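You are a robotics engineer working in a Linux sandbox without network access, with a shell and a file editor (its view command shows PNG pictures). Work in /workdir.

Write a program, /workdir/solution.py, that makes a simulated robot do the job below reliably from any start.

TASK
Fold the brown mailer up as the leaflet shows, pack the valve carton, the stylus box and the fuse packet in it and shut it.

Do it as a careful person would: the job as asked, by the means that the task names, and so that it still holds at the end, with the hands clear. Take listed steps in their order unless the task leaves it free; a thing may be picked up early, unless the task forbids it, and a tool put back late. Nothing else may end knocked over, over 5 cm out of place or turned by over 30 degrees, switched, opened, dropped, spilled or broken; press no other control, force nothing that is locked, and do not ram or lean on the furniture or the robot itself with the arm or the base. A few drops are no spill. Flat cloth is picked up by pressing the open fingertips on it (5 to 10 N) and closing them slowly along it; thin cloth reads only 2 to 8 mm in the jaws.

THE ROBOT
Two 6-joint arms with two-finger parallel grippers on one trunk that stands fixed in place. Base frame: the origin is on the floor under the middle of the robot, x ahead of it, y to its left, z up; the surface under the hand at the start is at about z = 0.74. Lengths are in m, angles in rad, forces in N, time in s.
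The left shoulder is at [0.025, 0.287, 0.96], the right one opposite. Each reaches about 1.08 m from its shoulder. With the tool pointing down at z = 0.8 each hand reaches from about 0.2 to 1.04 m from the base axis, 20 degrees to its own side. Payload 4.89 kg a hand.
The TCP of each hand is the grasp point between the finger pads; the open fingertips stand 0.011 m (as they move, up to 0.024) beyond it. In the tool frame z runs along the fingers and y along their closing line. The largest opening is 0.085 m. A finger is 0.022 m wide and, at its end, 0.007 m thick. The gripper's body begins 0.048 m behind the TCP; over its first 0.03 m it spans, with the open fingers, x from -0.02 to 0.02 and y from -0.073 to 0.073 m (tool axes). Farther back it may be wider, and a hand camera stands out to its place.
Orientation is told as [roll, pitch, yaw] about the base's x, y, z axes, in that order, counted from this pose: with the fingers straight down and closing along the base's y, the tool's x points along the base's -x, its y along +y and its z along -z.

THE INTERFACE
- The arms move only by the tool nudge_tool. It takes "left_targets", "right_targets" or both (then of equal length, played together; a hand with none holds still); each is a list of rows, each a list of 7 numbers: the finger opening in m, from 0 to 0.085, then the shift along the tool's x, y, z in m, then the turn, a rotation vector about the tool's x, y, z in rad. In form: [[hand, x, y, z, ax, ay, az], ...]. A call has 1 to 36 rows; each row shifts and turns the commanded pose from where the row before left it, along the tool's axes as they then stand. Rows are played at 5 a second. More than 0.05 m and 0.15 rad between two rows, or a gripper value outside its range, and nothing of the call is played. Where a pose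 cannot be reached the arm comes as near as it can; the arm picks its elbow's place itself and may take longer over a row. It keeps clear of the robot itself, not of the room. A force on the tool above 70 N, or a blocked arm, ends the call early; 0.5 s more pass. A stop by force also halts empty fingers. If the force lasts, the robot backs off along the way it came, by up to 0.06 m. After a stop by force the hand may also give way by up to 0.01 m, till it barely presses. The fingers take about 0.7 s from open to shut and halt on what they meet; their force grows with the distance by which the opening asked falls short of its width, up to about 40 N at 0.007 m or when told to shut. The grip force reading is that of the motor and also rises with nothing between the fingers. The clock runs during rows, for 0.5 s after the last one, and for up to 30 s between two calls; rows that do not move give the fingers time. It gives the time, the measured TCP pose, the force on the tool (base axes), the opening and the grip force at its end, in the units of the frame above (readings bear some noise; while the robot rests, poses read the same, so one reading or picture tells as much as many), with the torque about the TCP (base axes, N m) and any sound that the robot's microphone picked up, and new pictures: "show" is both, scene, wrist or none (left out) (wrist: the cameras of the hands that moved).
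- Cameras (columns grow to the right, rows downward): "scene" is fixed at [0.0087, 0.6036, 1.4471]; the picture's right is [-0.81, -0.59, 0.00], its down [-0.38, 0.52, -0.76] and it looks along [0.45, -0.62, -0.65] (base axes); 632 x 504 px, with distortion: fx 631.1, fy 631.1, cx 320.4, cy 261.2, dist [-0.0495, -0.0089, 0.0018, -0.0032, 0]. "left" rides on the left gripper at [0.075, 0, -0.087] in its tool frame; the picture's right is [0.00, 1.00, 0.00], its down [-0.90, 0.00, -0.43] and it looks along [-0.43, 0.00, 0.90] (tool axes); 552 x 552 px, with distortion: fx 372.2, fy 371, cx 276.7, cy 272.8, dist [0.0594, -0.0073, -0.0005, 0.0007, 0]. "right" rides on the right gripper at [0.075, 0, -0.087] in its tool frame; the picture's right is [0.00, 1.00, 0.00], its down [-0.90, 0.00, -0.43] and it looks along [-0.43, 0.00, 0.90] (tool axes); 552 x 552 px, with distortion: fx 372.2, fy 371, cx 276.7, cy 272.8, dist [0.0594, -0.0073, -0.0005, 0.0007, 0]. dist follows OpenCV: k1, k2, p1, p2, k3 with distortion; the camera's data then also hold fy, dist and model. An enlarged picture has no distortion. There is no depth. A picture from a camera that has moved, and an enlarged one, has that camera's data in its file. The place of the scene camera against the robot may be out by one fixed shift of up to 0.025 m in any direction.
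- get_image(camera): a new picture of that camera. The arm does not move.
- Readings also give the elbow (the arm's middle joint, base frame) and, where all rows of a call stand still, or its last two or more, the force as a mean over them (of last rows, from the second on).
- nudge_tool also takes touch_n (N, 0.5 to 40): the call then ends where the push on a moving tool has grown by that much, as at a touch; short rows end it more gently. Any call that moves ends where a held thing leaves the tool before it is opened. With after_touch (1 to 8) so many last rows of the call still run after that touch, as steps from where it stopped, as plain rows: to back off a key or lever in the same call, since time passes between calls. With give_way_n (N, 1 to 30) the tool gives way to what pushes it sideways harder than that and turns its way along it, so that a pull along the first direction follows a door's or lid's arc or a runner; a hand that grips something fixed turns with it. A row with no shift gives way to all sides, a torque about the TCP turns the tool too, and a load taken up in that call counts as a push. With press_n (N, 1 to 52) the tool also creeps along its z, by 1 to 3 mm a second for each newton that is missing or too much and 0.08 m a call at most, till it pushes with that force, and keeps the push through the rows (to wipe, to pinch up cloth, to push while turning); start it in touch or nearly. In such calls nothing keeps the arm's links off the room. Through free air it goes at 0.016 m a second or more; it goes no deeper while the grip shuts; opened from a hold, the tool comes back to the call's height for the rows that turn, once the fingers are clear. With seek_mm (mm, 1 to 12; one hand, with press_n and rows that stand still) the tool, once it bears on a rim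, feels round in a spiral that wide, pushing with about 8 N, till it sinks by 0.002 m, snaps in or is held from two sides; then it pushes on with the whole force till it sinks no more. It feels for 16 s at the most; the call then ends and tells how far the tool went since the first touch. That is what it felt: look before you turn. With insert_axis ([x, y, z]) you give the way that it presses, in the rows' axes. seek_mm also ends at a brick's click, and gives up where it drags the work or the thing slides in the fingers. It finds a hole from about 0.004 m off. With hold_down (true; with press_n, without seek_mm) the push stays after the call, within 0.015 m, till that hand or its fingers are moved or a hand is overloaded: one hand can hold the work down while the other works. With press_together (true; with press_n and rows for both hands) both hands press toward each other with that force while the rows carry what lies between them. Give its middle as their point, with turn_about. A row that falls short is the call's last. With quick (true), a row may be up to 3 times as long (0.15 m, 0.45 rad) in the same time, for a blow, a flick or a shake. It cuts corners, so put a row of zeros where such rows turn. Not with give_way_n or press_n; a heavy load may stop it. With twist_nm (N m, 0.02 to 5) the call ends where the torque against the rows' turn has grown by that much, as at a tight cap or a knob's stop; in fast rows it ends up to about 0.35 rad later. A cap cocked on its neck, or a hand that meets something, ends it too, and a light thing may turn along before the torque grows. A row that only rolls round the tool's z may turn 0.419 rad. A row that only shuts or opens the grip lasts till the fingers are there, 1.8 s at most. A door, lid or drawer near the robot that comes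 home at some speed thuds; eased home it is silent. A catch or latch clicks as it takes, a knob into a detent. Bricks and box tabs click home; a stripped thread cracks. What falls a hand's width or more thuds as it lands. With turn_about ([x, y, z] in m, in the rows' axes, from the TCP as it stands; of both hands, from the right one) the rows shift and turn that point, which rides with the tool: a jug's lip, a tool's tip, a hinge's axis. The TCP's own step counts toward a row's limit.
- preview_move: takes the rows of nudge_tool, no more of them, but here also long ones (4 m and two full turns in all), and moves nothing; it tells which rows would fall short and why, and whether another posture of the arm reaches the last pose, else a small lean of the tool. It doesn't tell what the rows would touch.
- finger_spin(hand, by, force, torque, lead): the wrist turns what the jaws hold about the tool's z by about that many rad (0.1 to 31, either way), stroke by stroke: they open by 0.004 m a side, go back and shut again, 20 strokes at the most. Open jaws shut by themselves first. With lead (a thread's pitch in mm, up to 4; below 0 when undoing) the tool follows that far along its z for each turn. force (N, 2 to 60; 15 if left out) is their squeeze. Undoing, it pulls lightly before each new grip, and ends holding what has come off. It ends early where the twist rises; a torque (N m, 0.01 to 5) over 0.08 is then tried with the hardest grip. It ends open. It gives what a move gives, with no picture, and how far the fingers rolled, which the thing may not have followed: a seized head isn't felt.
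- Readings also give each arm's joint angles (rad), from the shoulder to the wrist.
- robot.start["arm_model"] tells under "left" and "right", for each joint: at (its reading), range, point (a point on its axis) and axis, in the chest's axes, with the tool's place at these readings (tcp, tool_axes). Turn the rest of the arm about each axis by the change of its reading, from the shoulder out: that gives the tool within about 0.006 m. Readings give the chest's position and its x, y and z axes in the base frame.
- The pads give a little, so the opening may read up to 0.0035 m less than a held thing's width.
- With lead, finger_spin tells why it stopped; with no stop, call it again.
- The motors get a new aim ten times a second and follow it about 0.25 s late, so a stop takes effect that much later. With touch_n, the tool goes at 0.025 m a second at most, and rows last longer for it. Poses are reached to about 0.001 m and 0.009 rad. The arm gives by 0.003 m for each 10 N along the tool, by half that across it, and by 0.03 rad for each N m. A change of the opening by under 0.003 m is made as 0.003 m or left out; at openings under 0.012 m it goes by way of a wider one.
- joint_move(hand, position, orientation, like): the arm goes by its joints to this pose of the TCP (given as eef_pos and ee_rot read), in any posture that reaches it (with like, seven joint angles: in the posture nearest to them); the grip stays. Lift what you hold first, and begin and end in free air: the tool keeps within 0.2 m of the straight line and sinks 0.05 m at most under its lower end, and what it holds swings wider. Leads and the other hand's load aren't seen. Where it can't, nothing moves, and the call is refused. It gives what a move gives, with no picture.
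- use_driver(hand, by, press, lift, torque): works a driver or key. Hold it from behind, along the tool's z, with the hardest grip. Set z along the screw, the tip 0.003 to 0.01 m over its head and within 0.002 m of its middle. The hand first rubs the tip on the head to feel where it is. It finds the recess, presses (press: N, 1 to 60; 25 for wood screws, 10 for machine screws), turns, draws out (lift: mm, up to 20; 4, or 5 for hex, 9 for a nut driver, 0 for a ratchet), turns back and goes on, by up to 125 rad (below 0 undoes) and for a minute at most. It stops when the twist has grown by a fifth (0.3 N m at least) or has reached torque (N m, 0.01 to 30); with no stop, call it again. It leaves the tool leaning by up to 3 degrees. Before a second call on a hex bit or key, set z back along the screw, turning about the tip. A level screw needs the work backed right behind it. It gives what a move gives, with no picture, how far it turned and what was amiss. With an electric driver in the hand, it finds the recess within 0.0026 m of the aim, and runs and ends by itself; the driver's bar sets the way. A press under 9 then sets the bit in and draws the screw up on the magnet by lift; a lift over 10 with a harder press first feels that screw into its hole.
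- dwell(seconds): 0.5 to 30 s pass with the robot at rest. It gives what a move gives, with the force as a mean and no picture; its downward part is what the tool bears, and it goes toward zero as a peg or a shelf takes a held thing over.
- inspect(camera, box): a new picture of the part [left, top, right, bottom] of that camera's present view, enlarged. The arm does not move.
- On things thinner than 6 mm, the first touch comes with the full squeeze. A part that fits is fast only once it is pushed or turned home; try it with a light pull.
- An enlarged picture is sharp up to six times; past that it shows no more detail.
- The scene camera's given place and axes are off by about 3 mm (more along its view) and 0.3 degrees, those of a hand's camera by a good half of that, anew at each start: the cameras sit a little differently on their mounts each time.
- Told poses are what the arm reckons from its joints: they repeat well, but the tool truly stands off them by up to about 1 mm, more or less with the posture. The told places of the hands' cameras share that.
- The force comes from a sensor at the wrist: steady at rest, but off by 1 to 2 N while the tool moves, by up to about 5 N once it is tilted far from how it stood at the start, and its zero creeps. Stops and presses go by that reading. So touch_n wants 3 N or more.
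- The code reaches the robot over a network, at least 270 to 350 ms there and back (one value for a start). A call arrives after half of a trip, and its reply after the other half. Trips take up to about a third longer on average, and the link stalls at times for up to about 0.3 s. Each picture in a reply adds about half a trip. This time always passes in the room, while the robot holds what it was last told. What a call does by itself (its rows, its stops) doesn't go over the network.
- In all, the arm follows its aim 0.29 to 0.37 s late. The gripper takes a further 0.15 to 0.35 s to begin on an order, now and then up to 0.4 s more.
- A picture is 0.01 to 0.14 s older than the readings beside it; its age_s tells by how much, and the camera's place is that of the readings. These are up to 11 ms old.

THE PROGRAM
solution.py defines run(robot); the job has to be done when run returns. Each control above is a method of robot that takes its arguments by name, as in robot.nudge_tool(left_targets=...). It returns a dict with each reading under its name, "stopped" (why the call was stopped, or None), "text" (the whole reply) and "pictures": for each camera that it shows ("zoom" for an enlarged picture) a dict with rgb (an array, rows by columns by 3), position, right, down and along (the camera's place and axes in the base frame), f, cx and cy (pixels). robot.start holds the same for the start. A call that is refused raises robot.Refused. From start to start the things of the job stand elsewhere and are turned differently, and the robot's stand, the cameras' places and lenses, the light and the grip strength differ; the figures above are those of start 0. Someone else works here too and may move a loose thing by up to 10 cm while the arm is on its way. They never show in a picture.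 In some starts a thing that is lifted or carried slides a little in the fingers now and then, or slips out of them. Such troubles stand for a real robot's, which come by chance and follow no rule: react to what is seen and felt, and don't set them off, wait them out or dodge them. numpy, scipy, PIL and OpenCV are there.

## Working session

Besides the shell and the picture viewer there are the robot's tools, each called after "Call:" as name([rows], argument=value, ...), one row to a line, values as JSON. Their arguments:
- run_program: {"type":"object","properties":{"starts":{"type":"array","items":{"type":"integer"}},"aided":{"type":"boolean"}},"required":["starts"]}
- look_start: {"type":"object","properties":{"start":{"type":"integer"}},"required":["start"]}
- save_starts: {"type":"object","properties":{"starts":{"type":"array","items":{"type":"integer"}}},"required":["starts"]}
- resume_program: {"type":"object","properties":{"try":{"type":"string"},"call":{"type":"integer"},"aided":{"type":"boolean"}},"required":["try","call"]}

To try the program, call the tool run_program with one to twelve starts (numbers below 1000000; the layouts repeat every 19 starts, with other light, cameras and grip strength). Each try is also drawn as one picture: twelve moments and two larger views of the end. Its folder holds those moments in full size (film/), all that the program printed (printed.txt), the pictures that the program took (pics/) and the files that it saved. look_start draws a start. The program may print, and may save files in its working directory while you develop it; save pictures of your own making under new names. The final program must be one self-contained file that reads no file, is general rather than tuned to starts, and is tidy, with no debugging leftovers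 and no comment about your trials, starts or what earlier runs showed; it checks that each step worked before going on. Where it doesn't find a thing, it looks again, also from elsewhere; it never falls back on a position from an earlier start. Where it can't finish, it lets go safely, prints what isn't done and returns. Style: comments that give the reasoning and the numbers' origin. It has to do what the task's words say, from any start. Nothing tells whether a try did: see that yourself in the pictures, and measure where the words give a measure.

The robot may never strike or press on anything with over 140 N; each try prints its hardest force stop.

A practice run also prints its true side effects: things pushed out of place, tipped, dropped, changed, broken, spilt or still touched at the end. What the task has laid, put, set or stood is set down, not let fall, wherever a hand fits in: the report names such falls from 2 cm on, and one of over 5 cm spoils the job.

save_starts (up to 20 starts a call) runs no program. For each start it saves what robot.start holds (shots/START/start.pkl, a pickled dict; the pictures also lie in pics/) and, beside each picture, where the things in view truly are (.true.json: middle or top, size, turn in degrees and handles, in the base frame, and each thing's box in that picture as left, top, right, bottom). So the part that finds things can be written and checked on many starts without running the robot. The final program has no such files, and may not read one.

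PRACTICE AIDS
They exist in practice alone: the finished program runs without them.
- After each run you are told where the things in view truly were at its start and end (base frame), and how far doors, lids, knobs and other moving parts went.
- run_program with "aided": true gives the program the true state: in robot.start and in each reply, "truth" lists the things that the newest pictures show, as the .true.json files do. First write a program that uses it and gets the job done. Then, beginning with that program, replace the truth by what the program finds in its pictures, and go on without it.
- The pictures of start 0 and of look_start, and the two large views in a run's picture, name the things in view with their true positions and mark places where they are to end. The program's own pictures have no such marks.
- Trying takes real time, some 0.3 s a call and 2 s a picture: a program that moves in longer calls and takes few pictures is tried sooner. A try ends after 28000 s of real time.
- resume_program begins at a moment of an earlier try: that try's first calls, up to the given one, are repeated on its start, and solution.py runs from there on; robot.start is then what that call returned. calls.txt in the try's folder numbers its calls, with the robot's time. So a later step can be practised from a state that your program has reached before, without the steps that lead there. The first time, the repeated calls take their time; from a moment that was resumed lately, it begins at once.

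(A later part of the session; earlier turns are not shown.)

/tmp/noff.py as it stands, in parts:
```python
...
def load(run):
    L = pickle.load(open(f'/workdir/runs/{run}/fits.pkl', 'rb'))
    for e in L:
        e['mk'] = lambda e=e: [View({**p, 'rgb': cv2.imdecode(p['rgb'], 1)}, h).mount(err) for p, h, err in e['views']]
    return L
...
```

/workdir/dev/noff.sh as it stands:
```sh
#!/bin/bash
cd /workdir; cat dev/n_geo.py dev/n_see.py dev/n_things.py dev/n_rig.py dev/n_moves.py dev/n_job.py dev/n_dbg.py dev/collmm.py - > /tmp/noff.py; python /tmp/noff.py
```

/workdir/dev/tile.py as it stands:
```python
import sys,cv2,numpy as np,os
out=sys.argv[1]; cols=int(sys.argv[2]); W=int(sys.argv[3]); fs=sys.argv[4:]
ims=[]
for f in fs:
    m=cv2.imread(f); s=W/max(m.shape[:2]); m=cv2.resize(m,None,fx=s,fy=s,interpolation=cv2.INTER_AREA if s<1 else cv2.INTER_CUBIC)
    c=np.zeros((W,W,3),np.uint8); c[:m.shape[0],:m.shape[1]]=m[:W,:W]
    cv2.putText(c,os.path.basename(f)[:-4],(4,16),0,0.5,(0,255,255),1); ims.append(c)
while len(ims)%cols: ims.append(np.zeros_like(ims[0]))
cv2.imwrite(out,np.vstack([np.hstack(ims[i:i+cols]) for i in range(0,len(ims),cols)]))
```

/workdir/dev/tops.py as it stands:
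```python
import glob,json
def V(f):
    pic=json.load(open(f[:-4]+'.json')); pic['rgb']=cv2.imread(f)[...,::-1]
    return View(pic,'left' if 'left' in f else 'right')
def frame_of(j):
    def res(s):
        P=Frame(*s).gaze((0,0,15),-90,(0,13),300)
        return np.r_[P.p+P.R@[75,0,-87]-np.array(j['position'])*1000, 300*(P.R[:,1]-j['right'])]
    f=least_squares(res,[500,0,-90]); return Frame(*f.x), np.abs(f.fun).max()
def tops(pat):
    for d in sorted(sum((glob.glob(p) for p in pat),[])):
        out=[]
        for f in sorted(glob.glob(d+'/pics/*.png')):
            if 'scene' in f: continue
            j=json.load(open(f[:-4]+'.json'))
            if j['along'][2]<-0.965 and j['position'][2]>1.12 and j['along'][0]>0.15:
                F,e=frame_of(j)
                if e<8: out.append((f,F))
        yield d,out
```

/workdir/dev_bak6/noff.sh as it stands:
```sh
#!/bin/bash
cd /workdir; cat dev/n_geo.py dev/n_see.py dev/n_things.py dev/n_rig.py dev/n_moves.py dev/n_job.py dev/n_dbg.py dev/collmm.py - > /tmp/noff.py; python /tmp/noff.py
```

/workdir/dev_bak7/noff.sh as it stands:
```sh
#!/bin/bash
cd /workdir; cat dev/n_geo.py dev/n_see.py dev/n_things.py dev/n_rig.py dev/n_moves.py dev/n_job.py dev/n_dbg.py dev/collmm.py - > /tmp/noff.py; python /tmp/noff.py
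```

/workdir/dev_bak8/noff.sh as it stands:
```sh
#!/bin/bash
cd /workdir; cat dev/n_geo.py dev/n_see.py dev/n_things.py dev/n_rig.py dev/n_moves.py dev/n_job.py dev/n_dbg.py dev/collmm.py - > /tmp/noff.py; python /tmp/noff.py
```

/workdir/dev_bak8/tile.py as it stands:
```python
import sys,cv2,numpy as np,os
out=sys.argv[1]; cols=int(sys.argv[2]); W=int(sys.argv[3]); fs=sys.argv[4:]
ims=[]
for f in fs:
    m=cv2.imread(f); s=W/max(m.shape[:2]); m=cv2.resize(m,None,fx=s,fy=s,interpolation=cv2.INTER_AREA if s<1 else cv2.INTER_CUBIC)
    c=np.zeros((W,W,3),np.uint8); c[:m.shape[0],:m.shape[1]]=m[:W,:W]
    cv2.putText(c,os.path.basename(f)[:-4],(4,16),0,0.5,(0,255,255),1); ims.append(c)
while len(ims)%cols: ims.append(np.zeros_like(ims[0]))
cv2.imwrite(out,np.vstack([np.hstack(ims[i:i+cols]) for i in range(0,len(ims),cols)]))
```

```bash
cd /workdir; cat /tmp/tile.py; python /tmp/tile.py /tmp/contents.png runs/072_start*; cat > /tmp/s.py <<'E'
for d,o in tops(['/workdir/runs/072_start*']):
    print(d,len(o))
E
cat dev/tops.py /tmp/s.py | dev/noff.sh; head -5 runs/072_start3006/calls.txt; grep -il "stop" runs/072_start30*/calls.txt
```

```text
import glob,json,sys,cv2,numpy as np
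tiles=[]
for d in sys.argv[2:]:
    fs=sorted(glob.glob(d+'/pics/*.png'))
    info=[(f,json.load(open(f[:-4]+'.json'))) for f in fs]
    top=[f for f,j in info if j['along'][2]<-0.965 and j['position'][2]>1.12][-1]
    a=cv2.imread(top)[40:300,130:420].copy()
    cv2.putText(a,d[-4:]+' '+top.split('/')[-1][:3],(4,16),0,.5,(255,255,255),1)
    b=cv2.imread(fs[-2])[30:290,130:420].copy()
    tiles.append(np.vstack([a,b]))
while len(tiles)%5: tiles.append(np.zeros_like(tiles[0]))
cv2.imwrite(sys.argv[1],np.vstack([np.hstack(tiles[i:i+5]) for i in range(0,len(tiles),5)]))
/workdir/runs/072_start3001 5
/workdir/runs/072_start3002 5
/workdir/runs/072_start3003 6
/workdir/runs/072_start3004 5
/workdir/runs/072_start3005 5
/workdir/runs/072_start3006 5
/workdir/runs/072_start3007 5
/workdir/runs/072_start3008 5
/workdir/runs/072_start3009 5
/workdir/runs/072_start3010 5
/workdir/runs/072_start3011 6
/workdir/runs/072_start3012 5
1 1.7 s nudge_tool
2 4.2 s nudge_tool
3 7.6 s nudge_tool
4 20.0 s nudge_tool
5 22.9 s nudge_tool
```

View /tmp/contents.png

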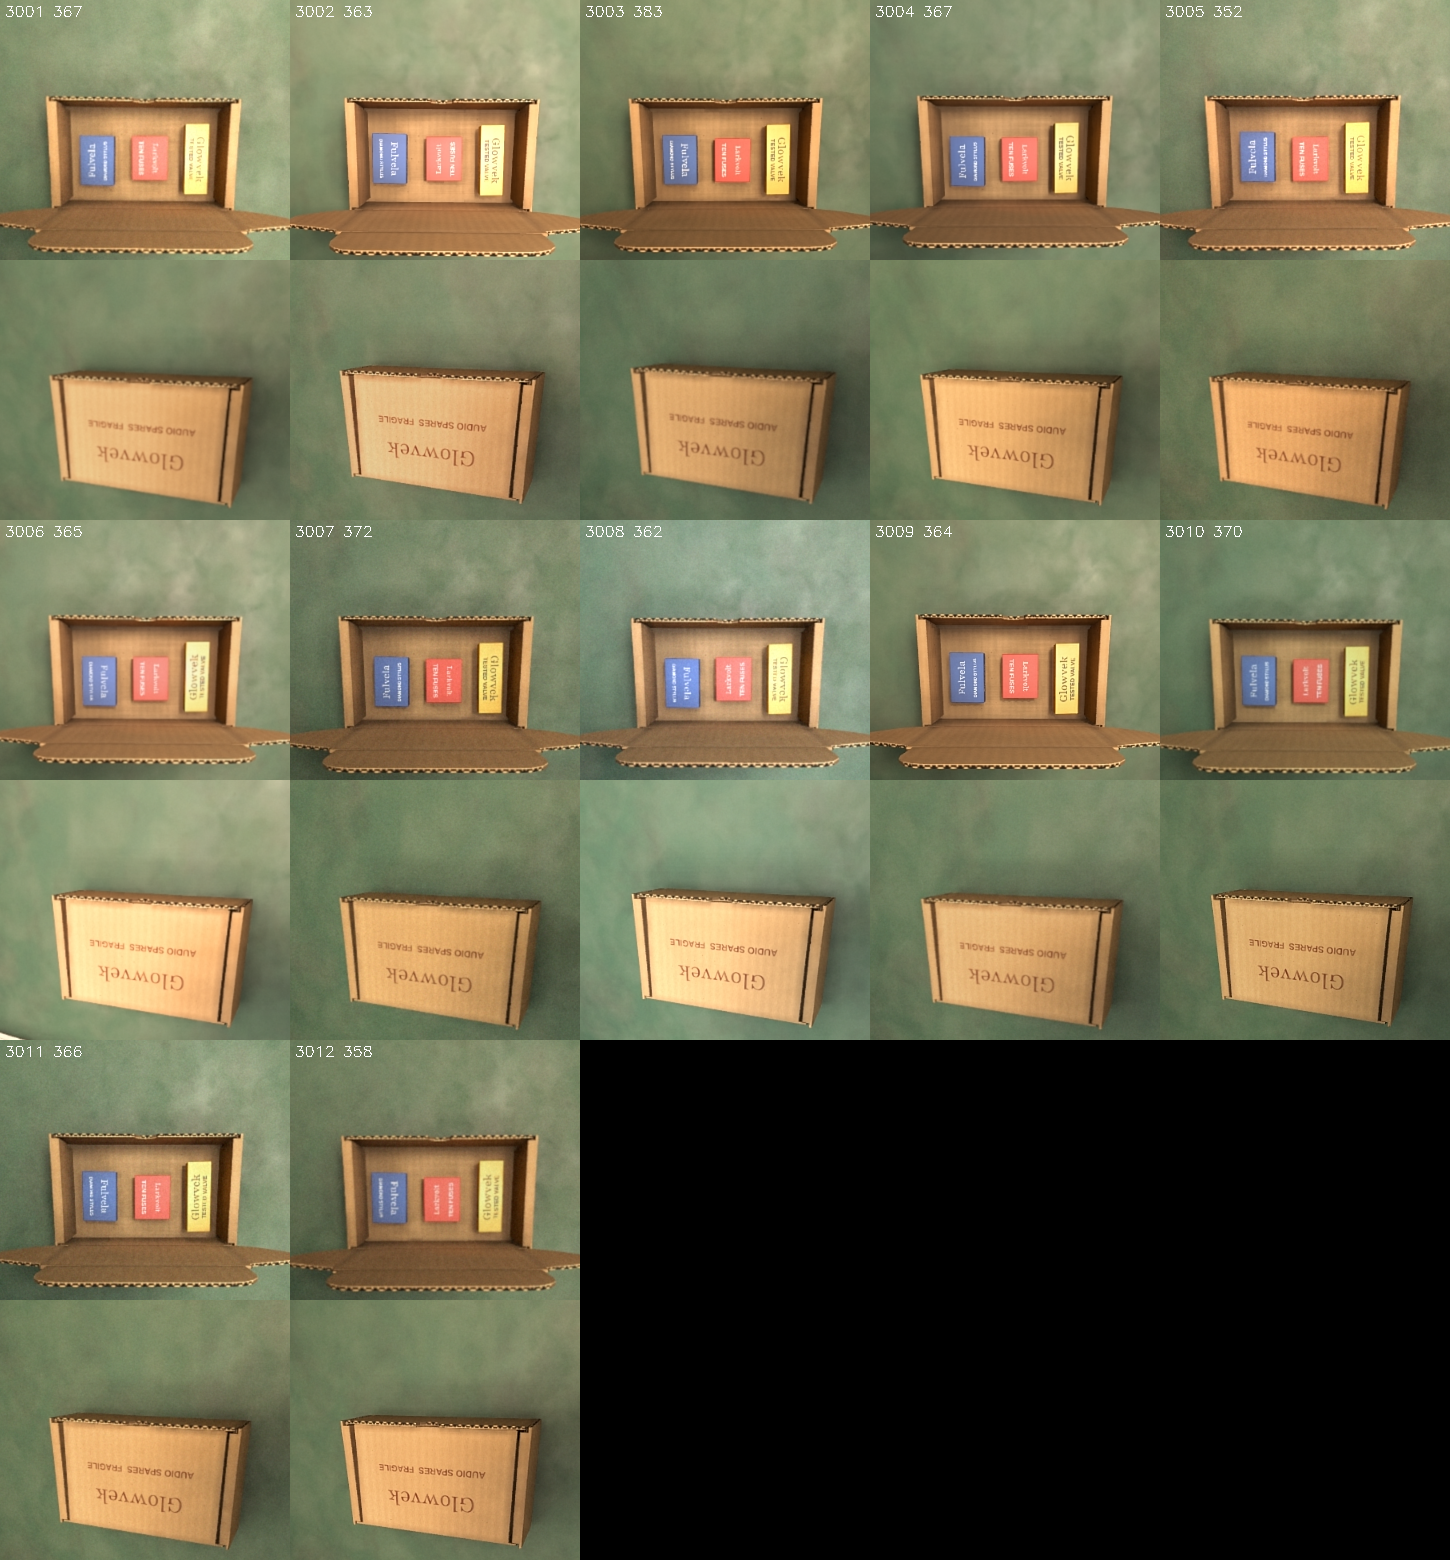

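```bash
cd /workdir; cat > /tmp/s.py <<'E'
rows=[]
for d,o in tops(['/workdir/runs/072_start3003','/workdir/runs/072_start3011']):
    t=[]
    for f,F in o:
        a=cv2.resize(cv2.imread(f)[0:400,40:512],None,fx=.6,fy=.6)
        cv2.putText(a,d[-4:]+' '+f.split('/')[-1][:3],(4,16),0,.5,(255,255,255),1); t.append(a)
    rows.append(np.hstack(t))
cv2.imwrite('/tmp/extra.png',np.vstack(rows))
E
cat dev/tops.py /tmp/s.py | dev/noff.sh; ls runs/072_start3006; grep -v "nudge_tool$" runs/072_start3006/calls.txt | head -20; cat runs/072_start3006/printed.txt
```

```text
calls.txt
film
film.png
pics
printed.txt
solution.py
96 333.0 s dwell
97 363.9 s dwell
138 528.3 s dwell
139 559.2 s dwell
154 611.7 s dwell
159 631.8 s dwell
174 685.6 s dwell
179 705.7 s dwell
349 1239.4 s dwell
The mailer is folded, packed and shut.
```

View /tmp/extra.png

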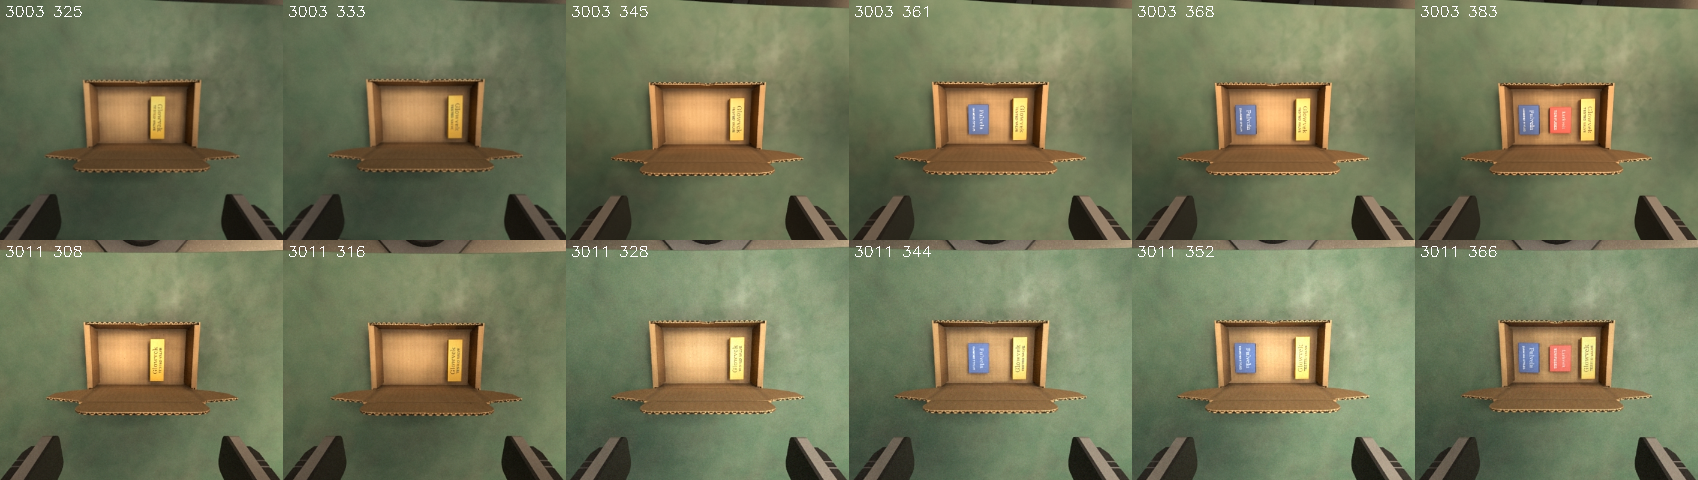

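Call:
run_program(starts=[3013,3014,3015,3016,3017,3018,3019])

```text
start 3013: the program ran to its end; ended at 1276 s after 357 calls; force stops 0; side effects: none; picture: runs/073_start3013/film.png
truly, at the start (base frame, m): brown mailer middle [0.54, -0.103, 0.741], turned -121.0 degrees; valve carton middle [0.736, 0.123, 0.752], turned -53.0 degrees; brown mailer inside top [0.543, -0.105, 0.743], turned -121.0 degrees; stylus box middle [0.762, -0.325, 0.749], turned 107.0 degrees; fuse packet middle [0.545, -0.307, 0.748], turned -74.0 degrees; brown mailer right lid wing middle [0.625, -0.27, 0.741], turned to 0.0 degrees (shut 90.0, open 0.0); brown mailer right back ear middle [0.552, -0.236, 0.741], turned to 0.0 degrees (shut 90.0, open 0.0); brown mailer left inner wall middle [0.634, 0.052, 0.741], turned to -0.0 degrees (shut 90.0, open 0.0); brown mailer lid middle [0.676, -0.186, 0.741], turned to -0.0 degrees (shut 90.0, open 0.0); brown mailer right inner wall middle [0.446, -0.258, 0.741], turned to -0.0 degrees (shut 90.0, open 0.0); brown mailer right wall top middle [0.462, -0.231, 0.741], turned to -0.0 degrees (shut 90.0, open 0.0); brown mailer tuck flap middle [0.74, -0.225, 0.741], turned to -0.0 degrees (shut 90.0, open 0.0); brown mailer right outer wall middle [0.479, -0.203, 0.741], turned to -0.0 degrees (shut 90.0, open 0.0); brown mailer left wall top middle [0.618, 0.025, 0.741], turned to -0.0 degrees (shut 90.0, open 0.0); mailer leaflet middle [0.944, 0.088, 0.873], turned -90.0 degrees; brown mailer back wall middle [0.609, -0.145, 0.741], turned to -0.0 degrees (shut 90.0, open 0.0)
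truly, at the end (base frame, m): brown mailer left wall top middle [0.567, 0.088, 0.799], turned to 92.8 degrees (shut 90.0, open 0.0); brown mailer right wall top middle [0.564, -0.083, 0.799], turned to 92.2 degrees (shut 90.0, open 0.0); brown mailer left outer wall middle [0.567, 0.091, 0.771], turned to 89.5 degrees (shut 90.0, open 0.0); brown mailer left lid wing middle [0.568, 0.079, 0.776], turned to 92.0 degrees (shut 90.0, open 0.0); brown mailer left inner wall middle [0.567, 0.084, 0.771], turned to 86.4 degrees (shut 90.0, open 0.0); brown mailer right outer wall middle [0.564, -0.086, 0.771], turned to 89.5 degrees (shut 90.0, open 0.0); brown mailer right lid wing middle [0.565, -0.074, 0.776], turned to 91.6 degrees (shut 90.0, open 0.0); brown mailer right inner wall middle [0.564, -0.079, 0.771], turned to 87.1 degrees (shut 90.0, open 0.0); brown mailer lid middle [0.566, 0.003, 0.797], turned to 91.4 degrees (shut 90.0, open 0.0); brown mailer front wall middle [0.514, 0.003, 0.77], turned to 89.2 degrees (shut 90.0, open 0.0); brown mailer back wall middle [0.616, 0.002, 0.771], turned to 91.2 degrees (shut 90.0, open 0.0)
truly, parts that move: brown mailer right lid wing turns from 90 (shut) to 0 (open) degrees: 0 at the start, 0 to 172 on the way, 91.6 at the end; brown mailer right back ear turns from 90 (shut) to 0 (open) degrees: 0 at the start, -31.4 to 155.2 on the way, 89.5 at the end; brown mailer left inner wall turns from 90 (shut) to 0 (open) degrees: -0 at the start, -0 to 104.3 on the way, 86.4 at the end; brown mailer lid turns from 90 (shut) to 0 (open) degrees: -0 at the start, -9.5 to 91.4 on the way, 91.4 at the end; brown mailer right inner wall turns from 90 (shut) to 0 (open) degrees: -0 at the start, -0 to 109 on the way,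 87.1 at the end; brown mailer right wall top turns from 90 (shut) to 0 (open) degrees: -0 at the start, -0 to 98.4 on the way, 92.2 at the end; brown mailer tuck flap turns from 90 (shut) to 0 (open) degrees: -0 at the start, -1.7 to 110.8 on the way, 88.2 at the end; brown mailer right outer wall turns from 90 (shut) to 0 (open) degrees: -0 at the start, -0 to 90.4 on the way, 89.5 at the end
The mailer is folded, packed and shut.

start 3014: the program ran to its end; ended at 1263 s after 355 calls; force stops 0; side effects: none; picture: runs/073_start3014/film.png
truly, at the start (base frame, m): brown mailer middle [0.411, -0.024, 0.741], turned -92.0 degrees; valve carton middle [0.623, 0.199, 0.752], turned 164.0 degrees; brown mailer inside top [0.415, -0.024, 0.743], turned -92.0 degrees; stylus box middle [0.527, -0.221, 0.749], turned -169.0 degrees; fuse packet middle [0.425, -0.3, 0.748], turned 42.0 degrees; brown mailer left lid wing middle [0.575, 0.068, 0.741], turned to 0.0 degrees (shut 90.0, open 0.0); brown mailer left back ear middle [0.494, 0.08, 0.741], turned to 0.0 degrees (shut 90.0, open 0.0); brown mailer lid middle [0.571, -0.03, 0.741], turned to -0.0 degrees (shut 90.0, open 0.0); brown mailer left outer wall middle [0.416, 0.093, 0.741], turned to -0.0 degrees (shut 90.0, open 0.0); brown mailer left wall top middle [0.417, 0.126, 0.741], turned to -0.0 degrees (shut 90.0, open 0.0); brown mailer back wall middle [0.492, -0.027, 0.741], turned to -0.0 degrees (shut 90.0, open 0.0); brown mailer left inner wall middle [0.418, 0.157, 0.741], turned to -0.0 degrees (shut 90.0, open 0.0); brown mailer tuck flap middle [0.646, -0.033, 0.741], turned to -0.0 degrees (shut 90.0, open 0.0); mailer leaflet middle [0.827, 0.032, 0.873],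 turned -82.0 degrees; brown mailer left front ear middle [0.336, 0.086, 0.741], turned to -0.0 degrees (shut 90.0, open 0.0); brown mailer right lid wing middle [0.567, -0.128, 0.741], turned to 0.0 degrees (shut 90.0, open 0.0)
truly, at the end (base frame, m): brown mailer middle [0.475, 0.001, 0.741], turned -86.0 degrees; brown mailer left wall top middle [0.47, 0.086, 0.799], turned to 93.2 degrees (shut 90.0, open 0.0); brown mailer right wall top middle [0.48, -0.084, 0.799], turned to 92.3 degrees (shut 90.0, open 0.0); brown mailer left outer wall middle [0.47, 0.09, 0.771], turned to 89.5 degrees (shut 90.0, open 0.0); brown mailer left lid wing middle [0.472, 0.078, 0.776], turned to 91.8 degrees (shut 90.0, open 0.0); brown mailer left inner wall middle [0.47, 0.083, 0.771], turned to 86.1 degrees (shut 90.0, open 0.0); brown mailer right outer wall middle [0.481, -0.087, 0.771], turned to 89.5 degrees (shut 90.0, open 0.0); brown mailer right lid wing middle [0.481, -0.074, 0.776], turned to 92.5 degrees (shut 90.0, open 0.0); brown mailer right inner wall middle [0.48, -0.08, 0.771], turned to 87.0 degrees (shut 90.0, open 0.0); brown mailer lid middle [0.476, 0.001, 0.797], turned to 91.5 degrees (shut 90.0, open 0.0); brown mailer front wall middle [0.423, -0.002, 0.77], turned to 89.3 degrees (shut 90.0, open 0.0); brown mailer back wall middle [0.526, 0.005, 0.771], turned to 91.1 degrees (shut 90.0, open 0.0)
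truly, parts that move: brown mailer left lid wing turns from 90 (shut) to 0 (open) degrees: 0 at the start, -1.4 to 172 on the way, 91.8 at the end; brown mailer left back ear turns from 90 (shut) to 0 (open) degrees: 0 at the start, -27.7 to 163.2 on the way, 89.5 at the end; brown mailer lid turns from 90 (shut) to 0 (open) degrees: -0 at the start, -10.1 to 91.5 on the way, 91.5 at the end; brown mailer left outer wall turns from 90 (shut) to 0 (open) degrees: -0 at the start, -0.1 to 90.5 on the way, 89.5 at the end; brown mailer left wall top turns from 90 (shut) to 0 (open) degrees: -0 at the start, -1.2 to 98.5 on the way, 93.2 at the end; brown mailer back wall turns from 90 (shut) to 0 (open) degrees: -0 at the start, -0 to 147.6 on the way, 91.1 at the end; brown mailer left inner wall turns from 90 (shut) to 0 (open) degrees: -0 at the start, -0 to 110.2 on the way, 86.1 at the end; brown mailer tuck flap turns from 90 (shut) to 0 (open) degrees: -0 at the start, -0.5 to 108.4 on the way, 88 at the end
The mailer is folded, packed and shut.

start 3015: the program ran to its end; ended at 1215 s after 346 calls; force stops 0; side effects: none; picture: runs/073_start3015/film.png
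truly, at the start (base frame, m): brown mailer middle [0.471, -0.025, 0.741], turned -106.0 degrees; valve carton middle [0.604, 0.297, 0.752], turned -168.0 degrees; brown mailer inside top [0.475, -0.026, 0.743], turned -106.0 degrees; stylus box middle [0.697, -0.204, 0.749], turned 142.0 degrees; fuse packet middle [0.508, -0.309, 0.748], turned 38.0 degrees; brown mailer left inner wall middle [0.52, 0.149, 0.741], turned to -0.0 degrees (shut 90.0, open 0.0); brown mailer left wall top middle [0.512, 0.119, 0.741], turned to -0.0 degrees (shut 90.0, open 0.0); brown mailer left outer wall middle [0.503, 0.088, 0.741], turned to -0.0 degrees (shut 90.0, open 0.0); brown mailer left back ear middle [0.576, 0.057, 0.741], turned to 0.0 degrees (shut 90.0, open 0.0); brown mailer right lid wing middle [0.599, -0.163, 0.741], turned to 0.0 degrees (shut 90.0, open 0.0); brown mailer left front ear middle [0.424, 0.1, 0.741], turned to -0.0 degrees (shut 90.0, open 0.0); brown mailer right back ear middle [0.518, -0.15, 0.741], turned to 0.0 degrees (shut 90.0, open 0.0); brown mailer left lid wing middle [0.652, 0.026, 0.741], turned to 0.0 degrees (shut 90.0, open 0.0); brown mailer right inner wall middle [0.422, -0.2, 0.741], turned to -0.0 degrees (shut 90.0, open 0.0); brown mailer right wall top middle [0.431, -0.169, 0.741], turned to -0.0 degrees (shut 90.0, open 0.0); brown mailer back wall middle [0.549, -0.047, 0.741], turned to -0.0 degrees (shut 90.0, open 0.0)
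truly, at the end (base frame, m): brown mailer middle [0.501, -0.005, 0.741], turned -89.0 degrees; brown mailer left wall top middle [0.5, 0.08, 0.799], turned to 93.3 degrees (shut 90.0, open 0.0); brown mailer right wall top middle [0.503, -0.09, 0.799], turned to 93.7 degrees (shut 90.0, open 0.0); brown mailer left outer wall middle [0.5, 0.083, 0.771], turned to 89.5 degrees (shut 90.0, open 0.0); brown mailer right outer wall middle [0.503, -0.094, 0.771], turned to 89.5 degrees (shut 90.0, open 0.0); brown mailer left lid wing middle [0.501, 0.071, 0.776], turned to 91.9 degrees (shut 90.0, open 0.0); brown mailer right lid wing middle [0.503, -0.082, 0.776], turned to 91.3 degrees (shut 90.0, open 0.0); brown mailer right inner wall middle [0.503, -0.087, 0.771], turned to 85.6 degrees (shut 90.0, open 0.0); brown mailer lid middle [0.502, -0.005, 0.797], turned to 91.4 degrees (shut 90.0, open 0.0); brown mailer front wall middle [0.449, -0.006, 0.77], turned to 89.2 degrees (shut 90.0, open 0.0); brown mailer back wall middle [0.552, -0.004, 0.771], turned to 91.2 degrees (shut 90.0, open 0.0)
truly, parts that move: brown mailer left inner wall turns from 90 (shut) to 0 (open) degrees: -0 at the start, -0 to 108.9 on the way, 86 at the end; brown mailer left wall top turns from 90 (shut) to 0 (open) degrees: -0 at the start, -1.1 to 98.1 on the way, 93.3 at the end; brown mailer left outer wall turns from 90 (shut) to 0 (open) degrees: -0 at the start, -0.2 to 90.5 on the way, 89.5 at the end; brown mailer left back ear turns from 90 (shut) to 0 (open) degrees: 0 at the start, -35.2 to 163.3 on the way, 89.5 at the end; brown mailer right lid wing turns from 90 (shut) to 0 (open) degrees: 0 at the start, 0 to 172 on the way, 91.3 at the end; brown mailer left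 front ear turns from 90 (shut) to 0 (open) degrees: -0 at the start, -20.5 to 161.6 on the way, 89.4 at the end; brown mailer right back ear turns from 90 (shut) to 0 (open) degrees: 0 at the start, -35.2 to 159.6 on the way, 89.5 at the end; brown mailer left lid wing turns from 90 (shut) to 0 (open) degrees: 0 at the start, -1.4 to 172 on the way, 91.9 at the end
The mailer is folded, packed and shut.

start 3016: the program ran to its end; ended at 1205 s after 347 calls; force stops 0; side effects: none; picture: runs/073_start3016/film.png
truly, at the start (base frame, m): brown mailer middle [0.417, -0.084, 0.741], turned -115.0 degrees; valve carton middle [0.636, 0.332, 0.752], turned 72.0 degrees; brown mailer inside top [0.421, -0.086, 0.743], turned -115.0 degrees; stylus box middle [0.504, -0.334, 0.749], turned -114.0 degrees; fuse packet middle [0.578, -0.347, 0.748], turned -54.0 degrees; brown mailer left inner wall middle [0.494, 0.08, 0.741], turned to -0.0 degrees (shut 90.0, open 0.0); brown mailer right lid wing middle [0.521, -0.24, 0.741], turned to 0.0 degrees (shut 90.0, open 0.0); brown mailer left wall top middle [0.48, 0.052, 0.741], turned to -0.0 degrees (shut 90.0, open 0.0); brown mailer tuck flap middle [0.63, -0.183, 0.741], turned to -0.0 degrees (shut 90.0, open 0.0); brown mailer left outer wall middle [0.467, 0.023, 0.741], turned to -0.0 degrees (shut 90.0, open 0.0); brown mailer left back ear middle [0.534, -0.02, 0.741], turned to 0.0 degrees (shut 90.0, open 0.0); brown mailer lid middle [0.562, -0.151, 0.741], turned to -0.0 degrees (shut 90.0, open 0.0); mailer leaflet middle [0.891, 0.1, 0.873], turned -102.0 degrees; brown mailer right back ear middle [0.444, -0.215, 0.741], turned to 0.0 degrees (shut 90.0, open 0.0);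 brown mailer left lid wing middle [0.603, -0.062, 0.741], turned to 0.0 degrees (shut 90.0, open 0.0); brown mailer left front ear middle [0.391, 0.047, 0.741], turned to -0.0 degrees (shut 90.0, open 0.0)
truly, at the end (base frame, m): brown mailer middle [0.472, 0.002, 0.741], turned -88.0 degrees; brown mailer left wall top middle [0.469, 0.087, 0.799], turned to 91.3 degrees (shut 90.0, open 0.0); brown mailer right wall top middle [0.474, -0.083, 0.799], turned to 94.2 degrees (shut 90.0, open 0.0); brown mailer left outer wall middle [0.469, 0.091, 0.771], turned to 89.5 degrees (shut 90.0, open 0.0); brown mailer left lid wing middle [0.47, 0.079, 0.776], turned to 91.1 degrees (shut 90.0, open 0.0); brown mailer right outer wall middle [0.474, -0.086, 0.771], turned to 89.5 degrees (shut 90.0, open 0.0); brown mailer right lid wing middle [0.475, -0.074, 0.776], turned to 91.6 degrees (shut 90.0, open 0.0); brown mailer right inner wall middle [0.474, -0.079, 0.771], turned to 85.1 degrees (shut 90.0, open 0.0); brown mailer lid middle [0.472, 0.002, 0.797], turned to 91.4 degrees (shut 90.0, open 0.0); brown mailer front wall middle [0.42, 0.0, 0.77], turned to 89.3 degrees (shut 90.0, open 0.0); brown mailer back wall middle [0.522, 0.004, 0.771], turned to 91.1 degrees (shut 90.0, open 0.0)
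truly, parts that move: brown mailer left inner wall turns from 90 (shut) to 0 (open) degrees: -0 at the start, -0 to 110.1 on the way, 88 at the end; brown mailer right lid wing turns from 90 (shut) to 0 (open) degrees: 0 at the start, 0 to 172 on the way, 91.6 at the end; brown mailer left wall top turns from 90 (shut) to 0 (open) degrees: -0 at the start, -1.1 to 98.2 on the way, 91.3 at the end; brown mailer tuck flap turns from 90 (shut) to 0 (open) degrees: -0 at the start, -3.4 to 107.2 on the way, 88.1 at the end; brown mailer left outer wall turns from 90 (shut) to 0 (open) degrees: -0 at the start, -0.4 to 90.5 on the way, 89.5 at the end; brown mailer left back ear turns from 90 (shut) to 0 (open) degrees: 0 at the start, -35.2 to 158.7 on the way, 89.5 at the end; brown mailer lid turns from 90 (shut) to 0 (open) degrees: -0 at the start, -8.7 to 91.4 on the way, 91.4 at the end; brown mailer right back ear turns from 90 (shut) to 0 (open) degrees: 0 at the start, -35.2 to 159.7 on the way, 89.5 at the end
The mailer is folded, packed and shut.

start 3017: the program ran to its end; ended at 1288 s after 371 calls; force stops 0; side effects: none; picture: runs/073_start3017/film.png
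truly, at the start (base frame, m): brown mailer middle [0.319, 0.042, 0.741], turned -105.0 degrees; valve carton middle [0.48, 0.341, 0.752], turned -127.0 degrees; brown mailer inside top [0.323, 0.041, 0.743], turned -105.0 degrees; stylus box middle [0.558, -0.199, 0.749], turned 36.0 degrees; fuse packet middle [0.359, -0.194, 0.748], turned 159.0 degrees; brown mailer right lid wing middle [0.448, -0.094, 0.741], turned to 0.0 degrees (shut 90.0, open 0.0); mailer leaflet middle [0.774, -0.069, 0.873], turned -93.0 degrees; brown mailer tuck flap middle [0.546, -0.019, 0.741], turned to -0.0 degrees (shut 90.0, open 0.0); brown mailer right back ear middle [0.368, -0.082, 0.741], turned to 0.0 degrees (shut 90.0, open 0.0); brown mailer lid middle [0.473, 0.001, 0.741], turned to -0.0 degrees (shut 90.0, open 0.0); brown mailer right inner wall middle [0.272, -0.133, 0.741], turned to -0.0 degrees (shut 90.0, open 0.0); brown mailer right wall top middle [0.28, -0.103, 0.741], turned to -0.0 degrees (shut 90.0, open 0.0); brown mailer back wall middle [0.397, 0.021, 0.741], turned to -0.0 degrees (shut 90.0, open 0.0); brown mailer right outer wall middle [0.289, -0.072, 0.741], turned to -0.0 degrees (shut 90.0, open 0.0); brown mailer left lid wing middle [0.499, 0.095, 0.741], turned to 0.0 degrees (shut 90.0, open 0.0); brown mailer left back ear middle [0.423, 0.125, 0.741], turned to 0.0 degrees (shut 90.0, open 0.0)
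truly, at the end (base frame, m): brown mailer middle [0.474, 0.018, 0.741], turned -90.0 degrees; brown mailer left wall top middle [0.474, 0.103, 0.799], turned to 93.6 degrees (shut 90.0, open 0.0); brown mailer left outer wall middle [0.474, 0.106, 0.771], turned to 89.5 degrees (shut 90.0, open 0.0); brown mailer left lid wing middle [0.475, 0.094, 0.776], turned to 91.8 degrees (shut 90.0, open 0.0); brown mailer right wall top middle [0.475, -0.068, 0.799], turned to 94.0 degrees (shut 90.0, open 0.0); brown mailer right outer wall middle [0.475, -0.071, 0.771], turned to 89.5 degrees (shut 90.0, open 0.0); brown mailer right lid wing middle [0.476, -0.059, 0.776], turned to 92.1 degrees (shut 90.0, open 0.0); brown mailer right inner wall middle [0.475, -0.064, 0.771], turned to 85.2 degrees (shut 90.0, open 0.0); brown mailer lid middle [0.475, 0.018, 0.797], turned to 91.4 degrees (shut 90.0, open 0.0); brown mailer front wall middle [0.422, 0.017, 0.77], turned to 89.2 degrees (shut 90.0, open 0.0); brown mailer back wall middle [0.525, 0.018, 0.771], turned to 91.2 degrees (shut 90.0, open 0.0)
truly, parts that move: brown mailer right lid wing turns from 90 (shut) to 0 (open) degrees: 0 at the start, 0 to 172 on the way, 92.1 at the end; brown mailer tuck flap turns from 90 (shut) to 0 (open) degrees: -0 at the start, -3 to 112.1 on the way, 88.2 at the end; brown mailer right back ear turns from 90 (shut) to 0 (open) degrees: 0 at the start, -27.8 to 164.9 on the way, 89.5 at the end; brown mailer lid turns from 90 (shut) to 0 (open) degrees: -0 at the start, -10 to 91.4 on the way, 91.4 at the end; brown mailer right inner wall turns from 90 (shut) to 0 (open) degrees: -0 at the start, -0 to 108.9 on the way, 85.2 at the end; brown mailer right wall top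 turns from 90 (shut) to 0 (open) degrees: -0 at the start, -0 to 98.3 on the way, 94 at the end; brown mailer back wall turns from 90 (shut) to 0 (open) degrees: -0 at the start, -0.2 to 148 on the way, 91.2 at the end; brown mailer right outer wall turns from 90 (shut) to 0 (open) degrees: -0 at the start, -0 to 90.5 on the way, 89.5 at the end
The mailer is folded, packed and shut.

start 3018: the program ran to its end; ended at 1224 s after 345 calls; force stops 0; side effects: none; picture: runs/073_start3018/film.png
truly, at the start (base frame, m): brown mailer middle [0.492, -0.049, 0.741], turned -97.0 degrees; valve carton middle [0.576, 0.289, 0.752], turned 174.0 degrees; brown mailer inside top [0.496, -0.05, 0.743], turned -97.0 degrees; stylus box middle [0.785, -0.185, 0.749], turned -177.0 degrees; fuse packet middle [0.621, -0.353, 0.748], turned 12.0 degrees; brown mailer left inner wall middle [0.512, 0.131, 0.741], turned to -0.0 degrees (shut 90.0, open 0.0); brown mailer left wall top middle [0.509, 0.099, 0.741], turned to -0.0 degrees (shut 90.0, open 0.0); brown mailer left back ear middle [0.582, 0.048, 0.741], turned to 0.0 degrees (shut 90.0, open 0.0); brown mailer left outer wall middle [0.505, 0.067, 0.741], turned to -0.0 degrees (shut 90.0, open 0.0); brown mailer left lid wing middle [0.662, 0.03, 0.741], turned to 0.0 degrees (shut 90.0, open 0.0); brown mailer right lid wing middle [0.639, -0.165, 0.741], turned to 0.0 degrees (shut 90.0, open 0.0); brown mailer left front ear middle [0.425, 0.066, 0.741], turned to -0.0 degrees (shut 90.0, open 0.0); brown mailer right back ear middle [0.558, -0.165, 0.741], turned to 0.0 degrees (shut 90.0, open 0.0); brown mailer back wall middle [0.572, -0.059, 0.741], turned to -0.0 degrees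 (shut 90.0, open 0.0); brown mailer right outer wall middle [0.478, -0.166, 0.741], turned to -0.0 degrees (shut 90.0, open 0.0); brown mailer lid middle [0.65, -0.068, 0.741], turned to -0.0 degrees (shut 90.0, open 0.0)
truly, at the end (base frame, m): brown mailer left wall top middle [0.555, 0.089, 0.799], turned to 92.8 degrees (shut 90.0, open 0.0); brown mailer right wall top middle [0.558, -0.082, 0.799], turned to 90.8 degrees (shut 90.0, open 0.0); brown mailer left outer wall middle [0.555, 0.092, 0.771], turned to 89.5 degrees (shut 90.0, open 0.0); brown mailer left lid wing middle [0.556, 0.08, 0.776], turned to 91.8 degrees (shut 90.0, open 0.0); brown mailer right outer wall middle [0.558, -0.085, 0.771], turned to 89.5 degrees (shut 90.0, open 0.0); brown mailer right lid wing middle [0.559, -0.073, 0.776], turned to 91.7 degrees (shut 90.0, open 0.0); brown mailer right inner wall middle [0.558, -0.078, 0.771], turned to 88.5 degrees (shut 90.0, open 0.0); brown mailer lid middle [0.557, 0.004, 0.797], turned to 91.5 degrees (shut 90.0, open 0.0); brown mailer front wall middle [0.505, 0.003, 0.77], turned to 89.3 degrees (shut 90.0, open 0.0); brown mailer back wall middle [0.607, 0.004, 0.771], turned to 91.1 degrees (shut 90.0, open 0.0)
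truly, parts that move: brown mailer left inner wall turns from 90 (shut) to 0 (open) degrees: -0 at the start, -0 to 103.4 on the way, 86.5 at the end; brown mailer left wall top turns from 90 (shut) to 0 (open) degrees: -0 at the start, -1.2 to 98.2 on the way, 92.8 at the end; brown mailer left back ear turns from 90 (shut) to 0 (open) degrees: 0 at the start, -27.8 to 162.4 on the way, 89.5 at the end; brown mailer left outer wall turns from 90 (shut) to 0 (open) degrees: -0 at the start, -0.1 to 90.5 on the way, 89.5 at the end; brown mailer left lid wing turns from 90 (shut) to 0 (open) degrees: 0 at the start, -1.4 to 172 on the way, 91.8 at the end; brown mailer right lid wing turns from 90 (shut) to 0 (open) degrees: 0 at the start, 0 to 172 on the way, 91.7 at the end; brown mailer left front ear turns from 90 (shut) to 0 (open) degrees: -0 at the start, -22.9 to 163.6 on the way, 89.4 at the end; brown mailer right back ear turns from 90 (shut) to 0 (open) degrees: 0 at the start, -27.8 to 160 on the way, 90.2 at the end
The mailer is folded, packed and shut.

start 3019: the program ran to its end; ended at 1170 s after 333 calls; force stops 0; side effects: none; picture: runs/073_start3019/film.png
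truly, at the start (base frame, m): brown mailer middle [0.468, -0.125, 0.741], turned -96.0 degrees; valve carton middle [0.57, 0.134, 0.752], turned -40.0 degrees; brown mailer inside top [0.472, -0.125, 0.743], turned -96.0 degrees; stylus box middle [0.582, -0.343, 0.749], turned -31.0 degrees; fuse packet middle [0.437, -0.414, 0.748], turned -152.0 degrees; brown mailer left back ear middle [0.559, -0.027, 0.741], turned to 0.0 degrees (shut 90.0, open 0.0); brown mailer left wall top middle [0.485, 0.024, 0.741], turned to -0.0 degrees (shut 90.0, open 0.0); brown mailer left inner wall middle [0.488, 0.055, 0.741], turned to -0.0 degrees (shut 90.0, open 0.0); brown mailer left outer wall middle [0.481, -0.008, 0.741], turned to -0.0 degrees (shut 90.0, open 0.0); brown mailer right inner wall middle [0.448, -0.305, 0.741], turned to -0.0 degrees (shut 90.0, open 0.0); brown mailer left lid wing middle [0.638, -0.045, 0.741], turned to 0.0 degrees (shut 90.0, open 0.0); brown mailer right wall top middle [0.452, -0.274, 0.741], turned to -0.0 degrees (shut 90.0, open 0.0); brown mailer back wall middle [0.548, -0.134, 0.741], turned to -0.0 degrees (shut 90.0, open 0.0); brown mailer right outer wall middle [0.455, -0.242, 0.741], turned to -0.0 degrees (shut 90.0, open 0.0); brown mailer left front ear middle [0.401, -0.01, 0.741], turned to -0.0 degrees (shut 90.0, open 0.0); brown mailer right front ear middle [0.378, -0.223, 0.741], turned to -0.0 degrees (shut 90.0, open 0.0)
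truly, at the end (base frame, m): brown mailer middle [0.473, -0.004, 0.741], turned -88.0 degrees; brown mailer left wall top middle [0.47, 0.082, 0.799], turned to 93.2 degrees (shut 90.0, open 0.0); brown mailer right wall top middle [0.476, -0.089, 0.799], turned to 93.8 degrees (shut 90.0, open 0.0); brown mailer left outer wall middle [0.47, 0.085, 0.771], turned to 89.5 degrees (shut 90.0, open 0.0); brown mailer left lid wing middle [0.471, 0.073, 0.776], turned to 91.9 degrees (shut 90.0, open 0.0); brown mailer right outer wall middle [0.477, -0.092, 0.771], turned to 89.5 degrees (shut 90.0, open 0.0); brown mailer right lid wing middle [0.477, -0.08, 0.776], turned to 92.1 degrees (shut 90.0, open 0.0); brown mailer right inner wall middle [0.476, -0.085, 0.771], turned to 85.5 degrees (shut 90.0, open 0.0); brown mailer lid middle [0.473, -0.004, 0.797], turned to 91.4 degrees (shut 90.0, open 0.0); brown mailer front wall middle [0.421, -0.006, 0.77], turned to 89.2 degrees (shut 90.0, open 0.0); brown mailer back wall middle [0.524, -0.002, 0.771], turned to 91.2 degrees (shut 90.0, open 0.0)
truly, parts that move: brown mailer left back ear turns from 90 (shut) to 0 (open) degrees: 0 at the start, -28.1 to 164.2 on the way, 89.5 at the end; brown mailer left wall top turns from 90 (shut) to 0 (open) degrees: -0 at the start, -1.1 to 98.4 on the way, 93.2 at the end; brown mailer left inner wall turns from 90 (shut) to 0 (open) degrees: -0 at the start, -0 to 100.7 on the way, 86 at the end; brown mailer left outer wall turns from 90 (shut) to 0 (open) degrees: -0 at the start, -0.1 to 90.5 on the way, 89.5 at the end; brown mailer right inner wall turns from 90 (shut) to 0 (open) degrees: -0 at the start, -0 to 102.6 on the way, 85.5 at the end; brown mailer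 left lid wing turns from 90 (shut) to 0 (open) degrees: 0 at the start, -1.5 to 172 on the way, 91.9 at the end; brown mailer right wall top turns from 90 (shut) to 0 (open) degrees: -0 at the start, -0 to 98.4 on the way, 93.8 at the end; brown mailer back wall turns from 90 (shut) to 0 (open) degrees: -0 at the start, -0 to 148.3 on the way, 91.2 at the end
The mailer is folded, packed and shut.
```

```bash
cd /workdir; python /tmp/tile.py /tmp/contents.png runs/073_start*; cat > /tmp/s.py <<'E'
for d,o in tops(['/workdir/runs/073_start*']):
    print(d,len(o))
rows=[]
for d,lo,hi in (('/workdir/runs/072_start3003',334,352),('/workdir/runs/072_start3011',317,335)):
    t=[]
    for f in sorted(glob.glob(d+'/pics/*.png')):
        n=int(f.split('/')[-1][:3])
        if lo<=n<=hi:
            j=json.load(open(f[:-4]+'.json'))
            a=cv2.resize(cv2.imread(f),None,fx=.42,fy=.42)
            cv2.putText(a,d[-4:]+' %d (%.2f %.2f)'%(n,*j['position'][:2]),(4,16),0,.5,(255,255,255),1); t.append(a)
    rows.append(t)
m=max(map(len,rows))
cv2.imwrite('/tmp/extra.png',np.vstack([np.hstack(t+[t[0]*0]*(m-len(t))) for t in rows]))
E
cat dev/tops.py /tmp/s.py | dev/noff.sh; cmp solution.py cand_b.py && cmp solution.py runs/073_start3019/solution.py && echo same
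```

```text
/workdir/runs/073_start3013 5
/workdir/runs/073_start3014 5
/workdir/runs/073_start3015 5
/workdir/runs/073_start3016 5
/workdir/runs/073_start3017 6
/workdir/runs/073_start3018 5
/workdir/runs/073_start3019 5
same
```

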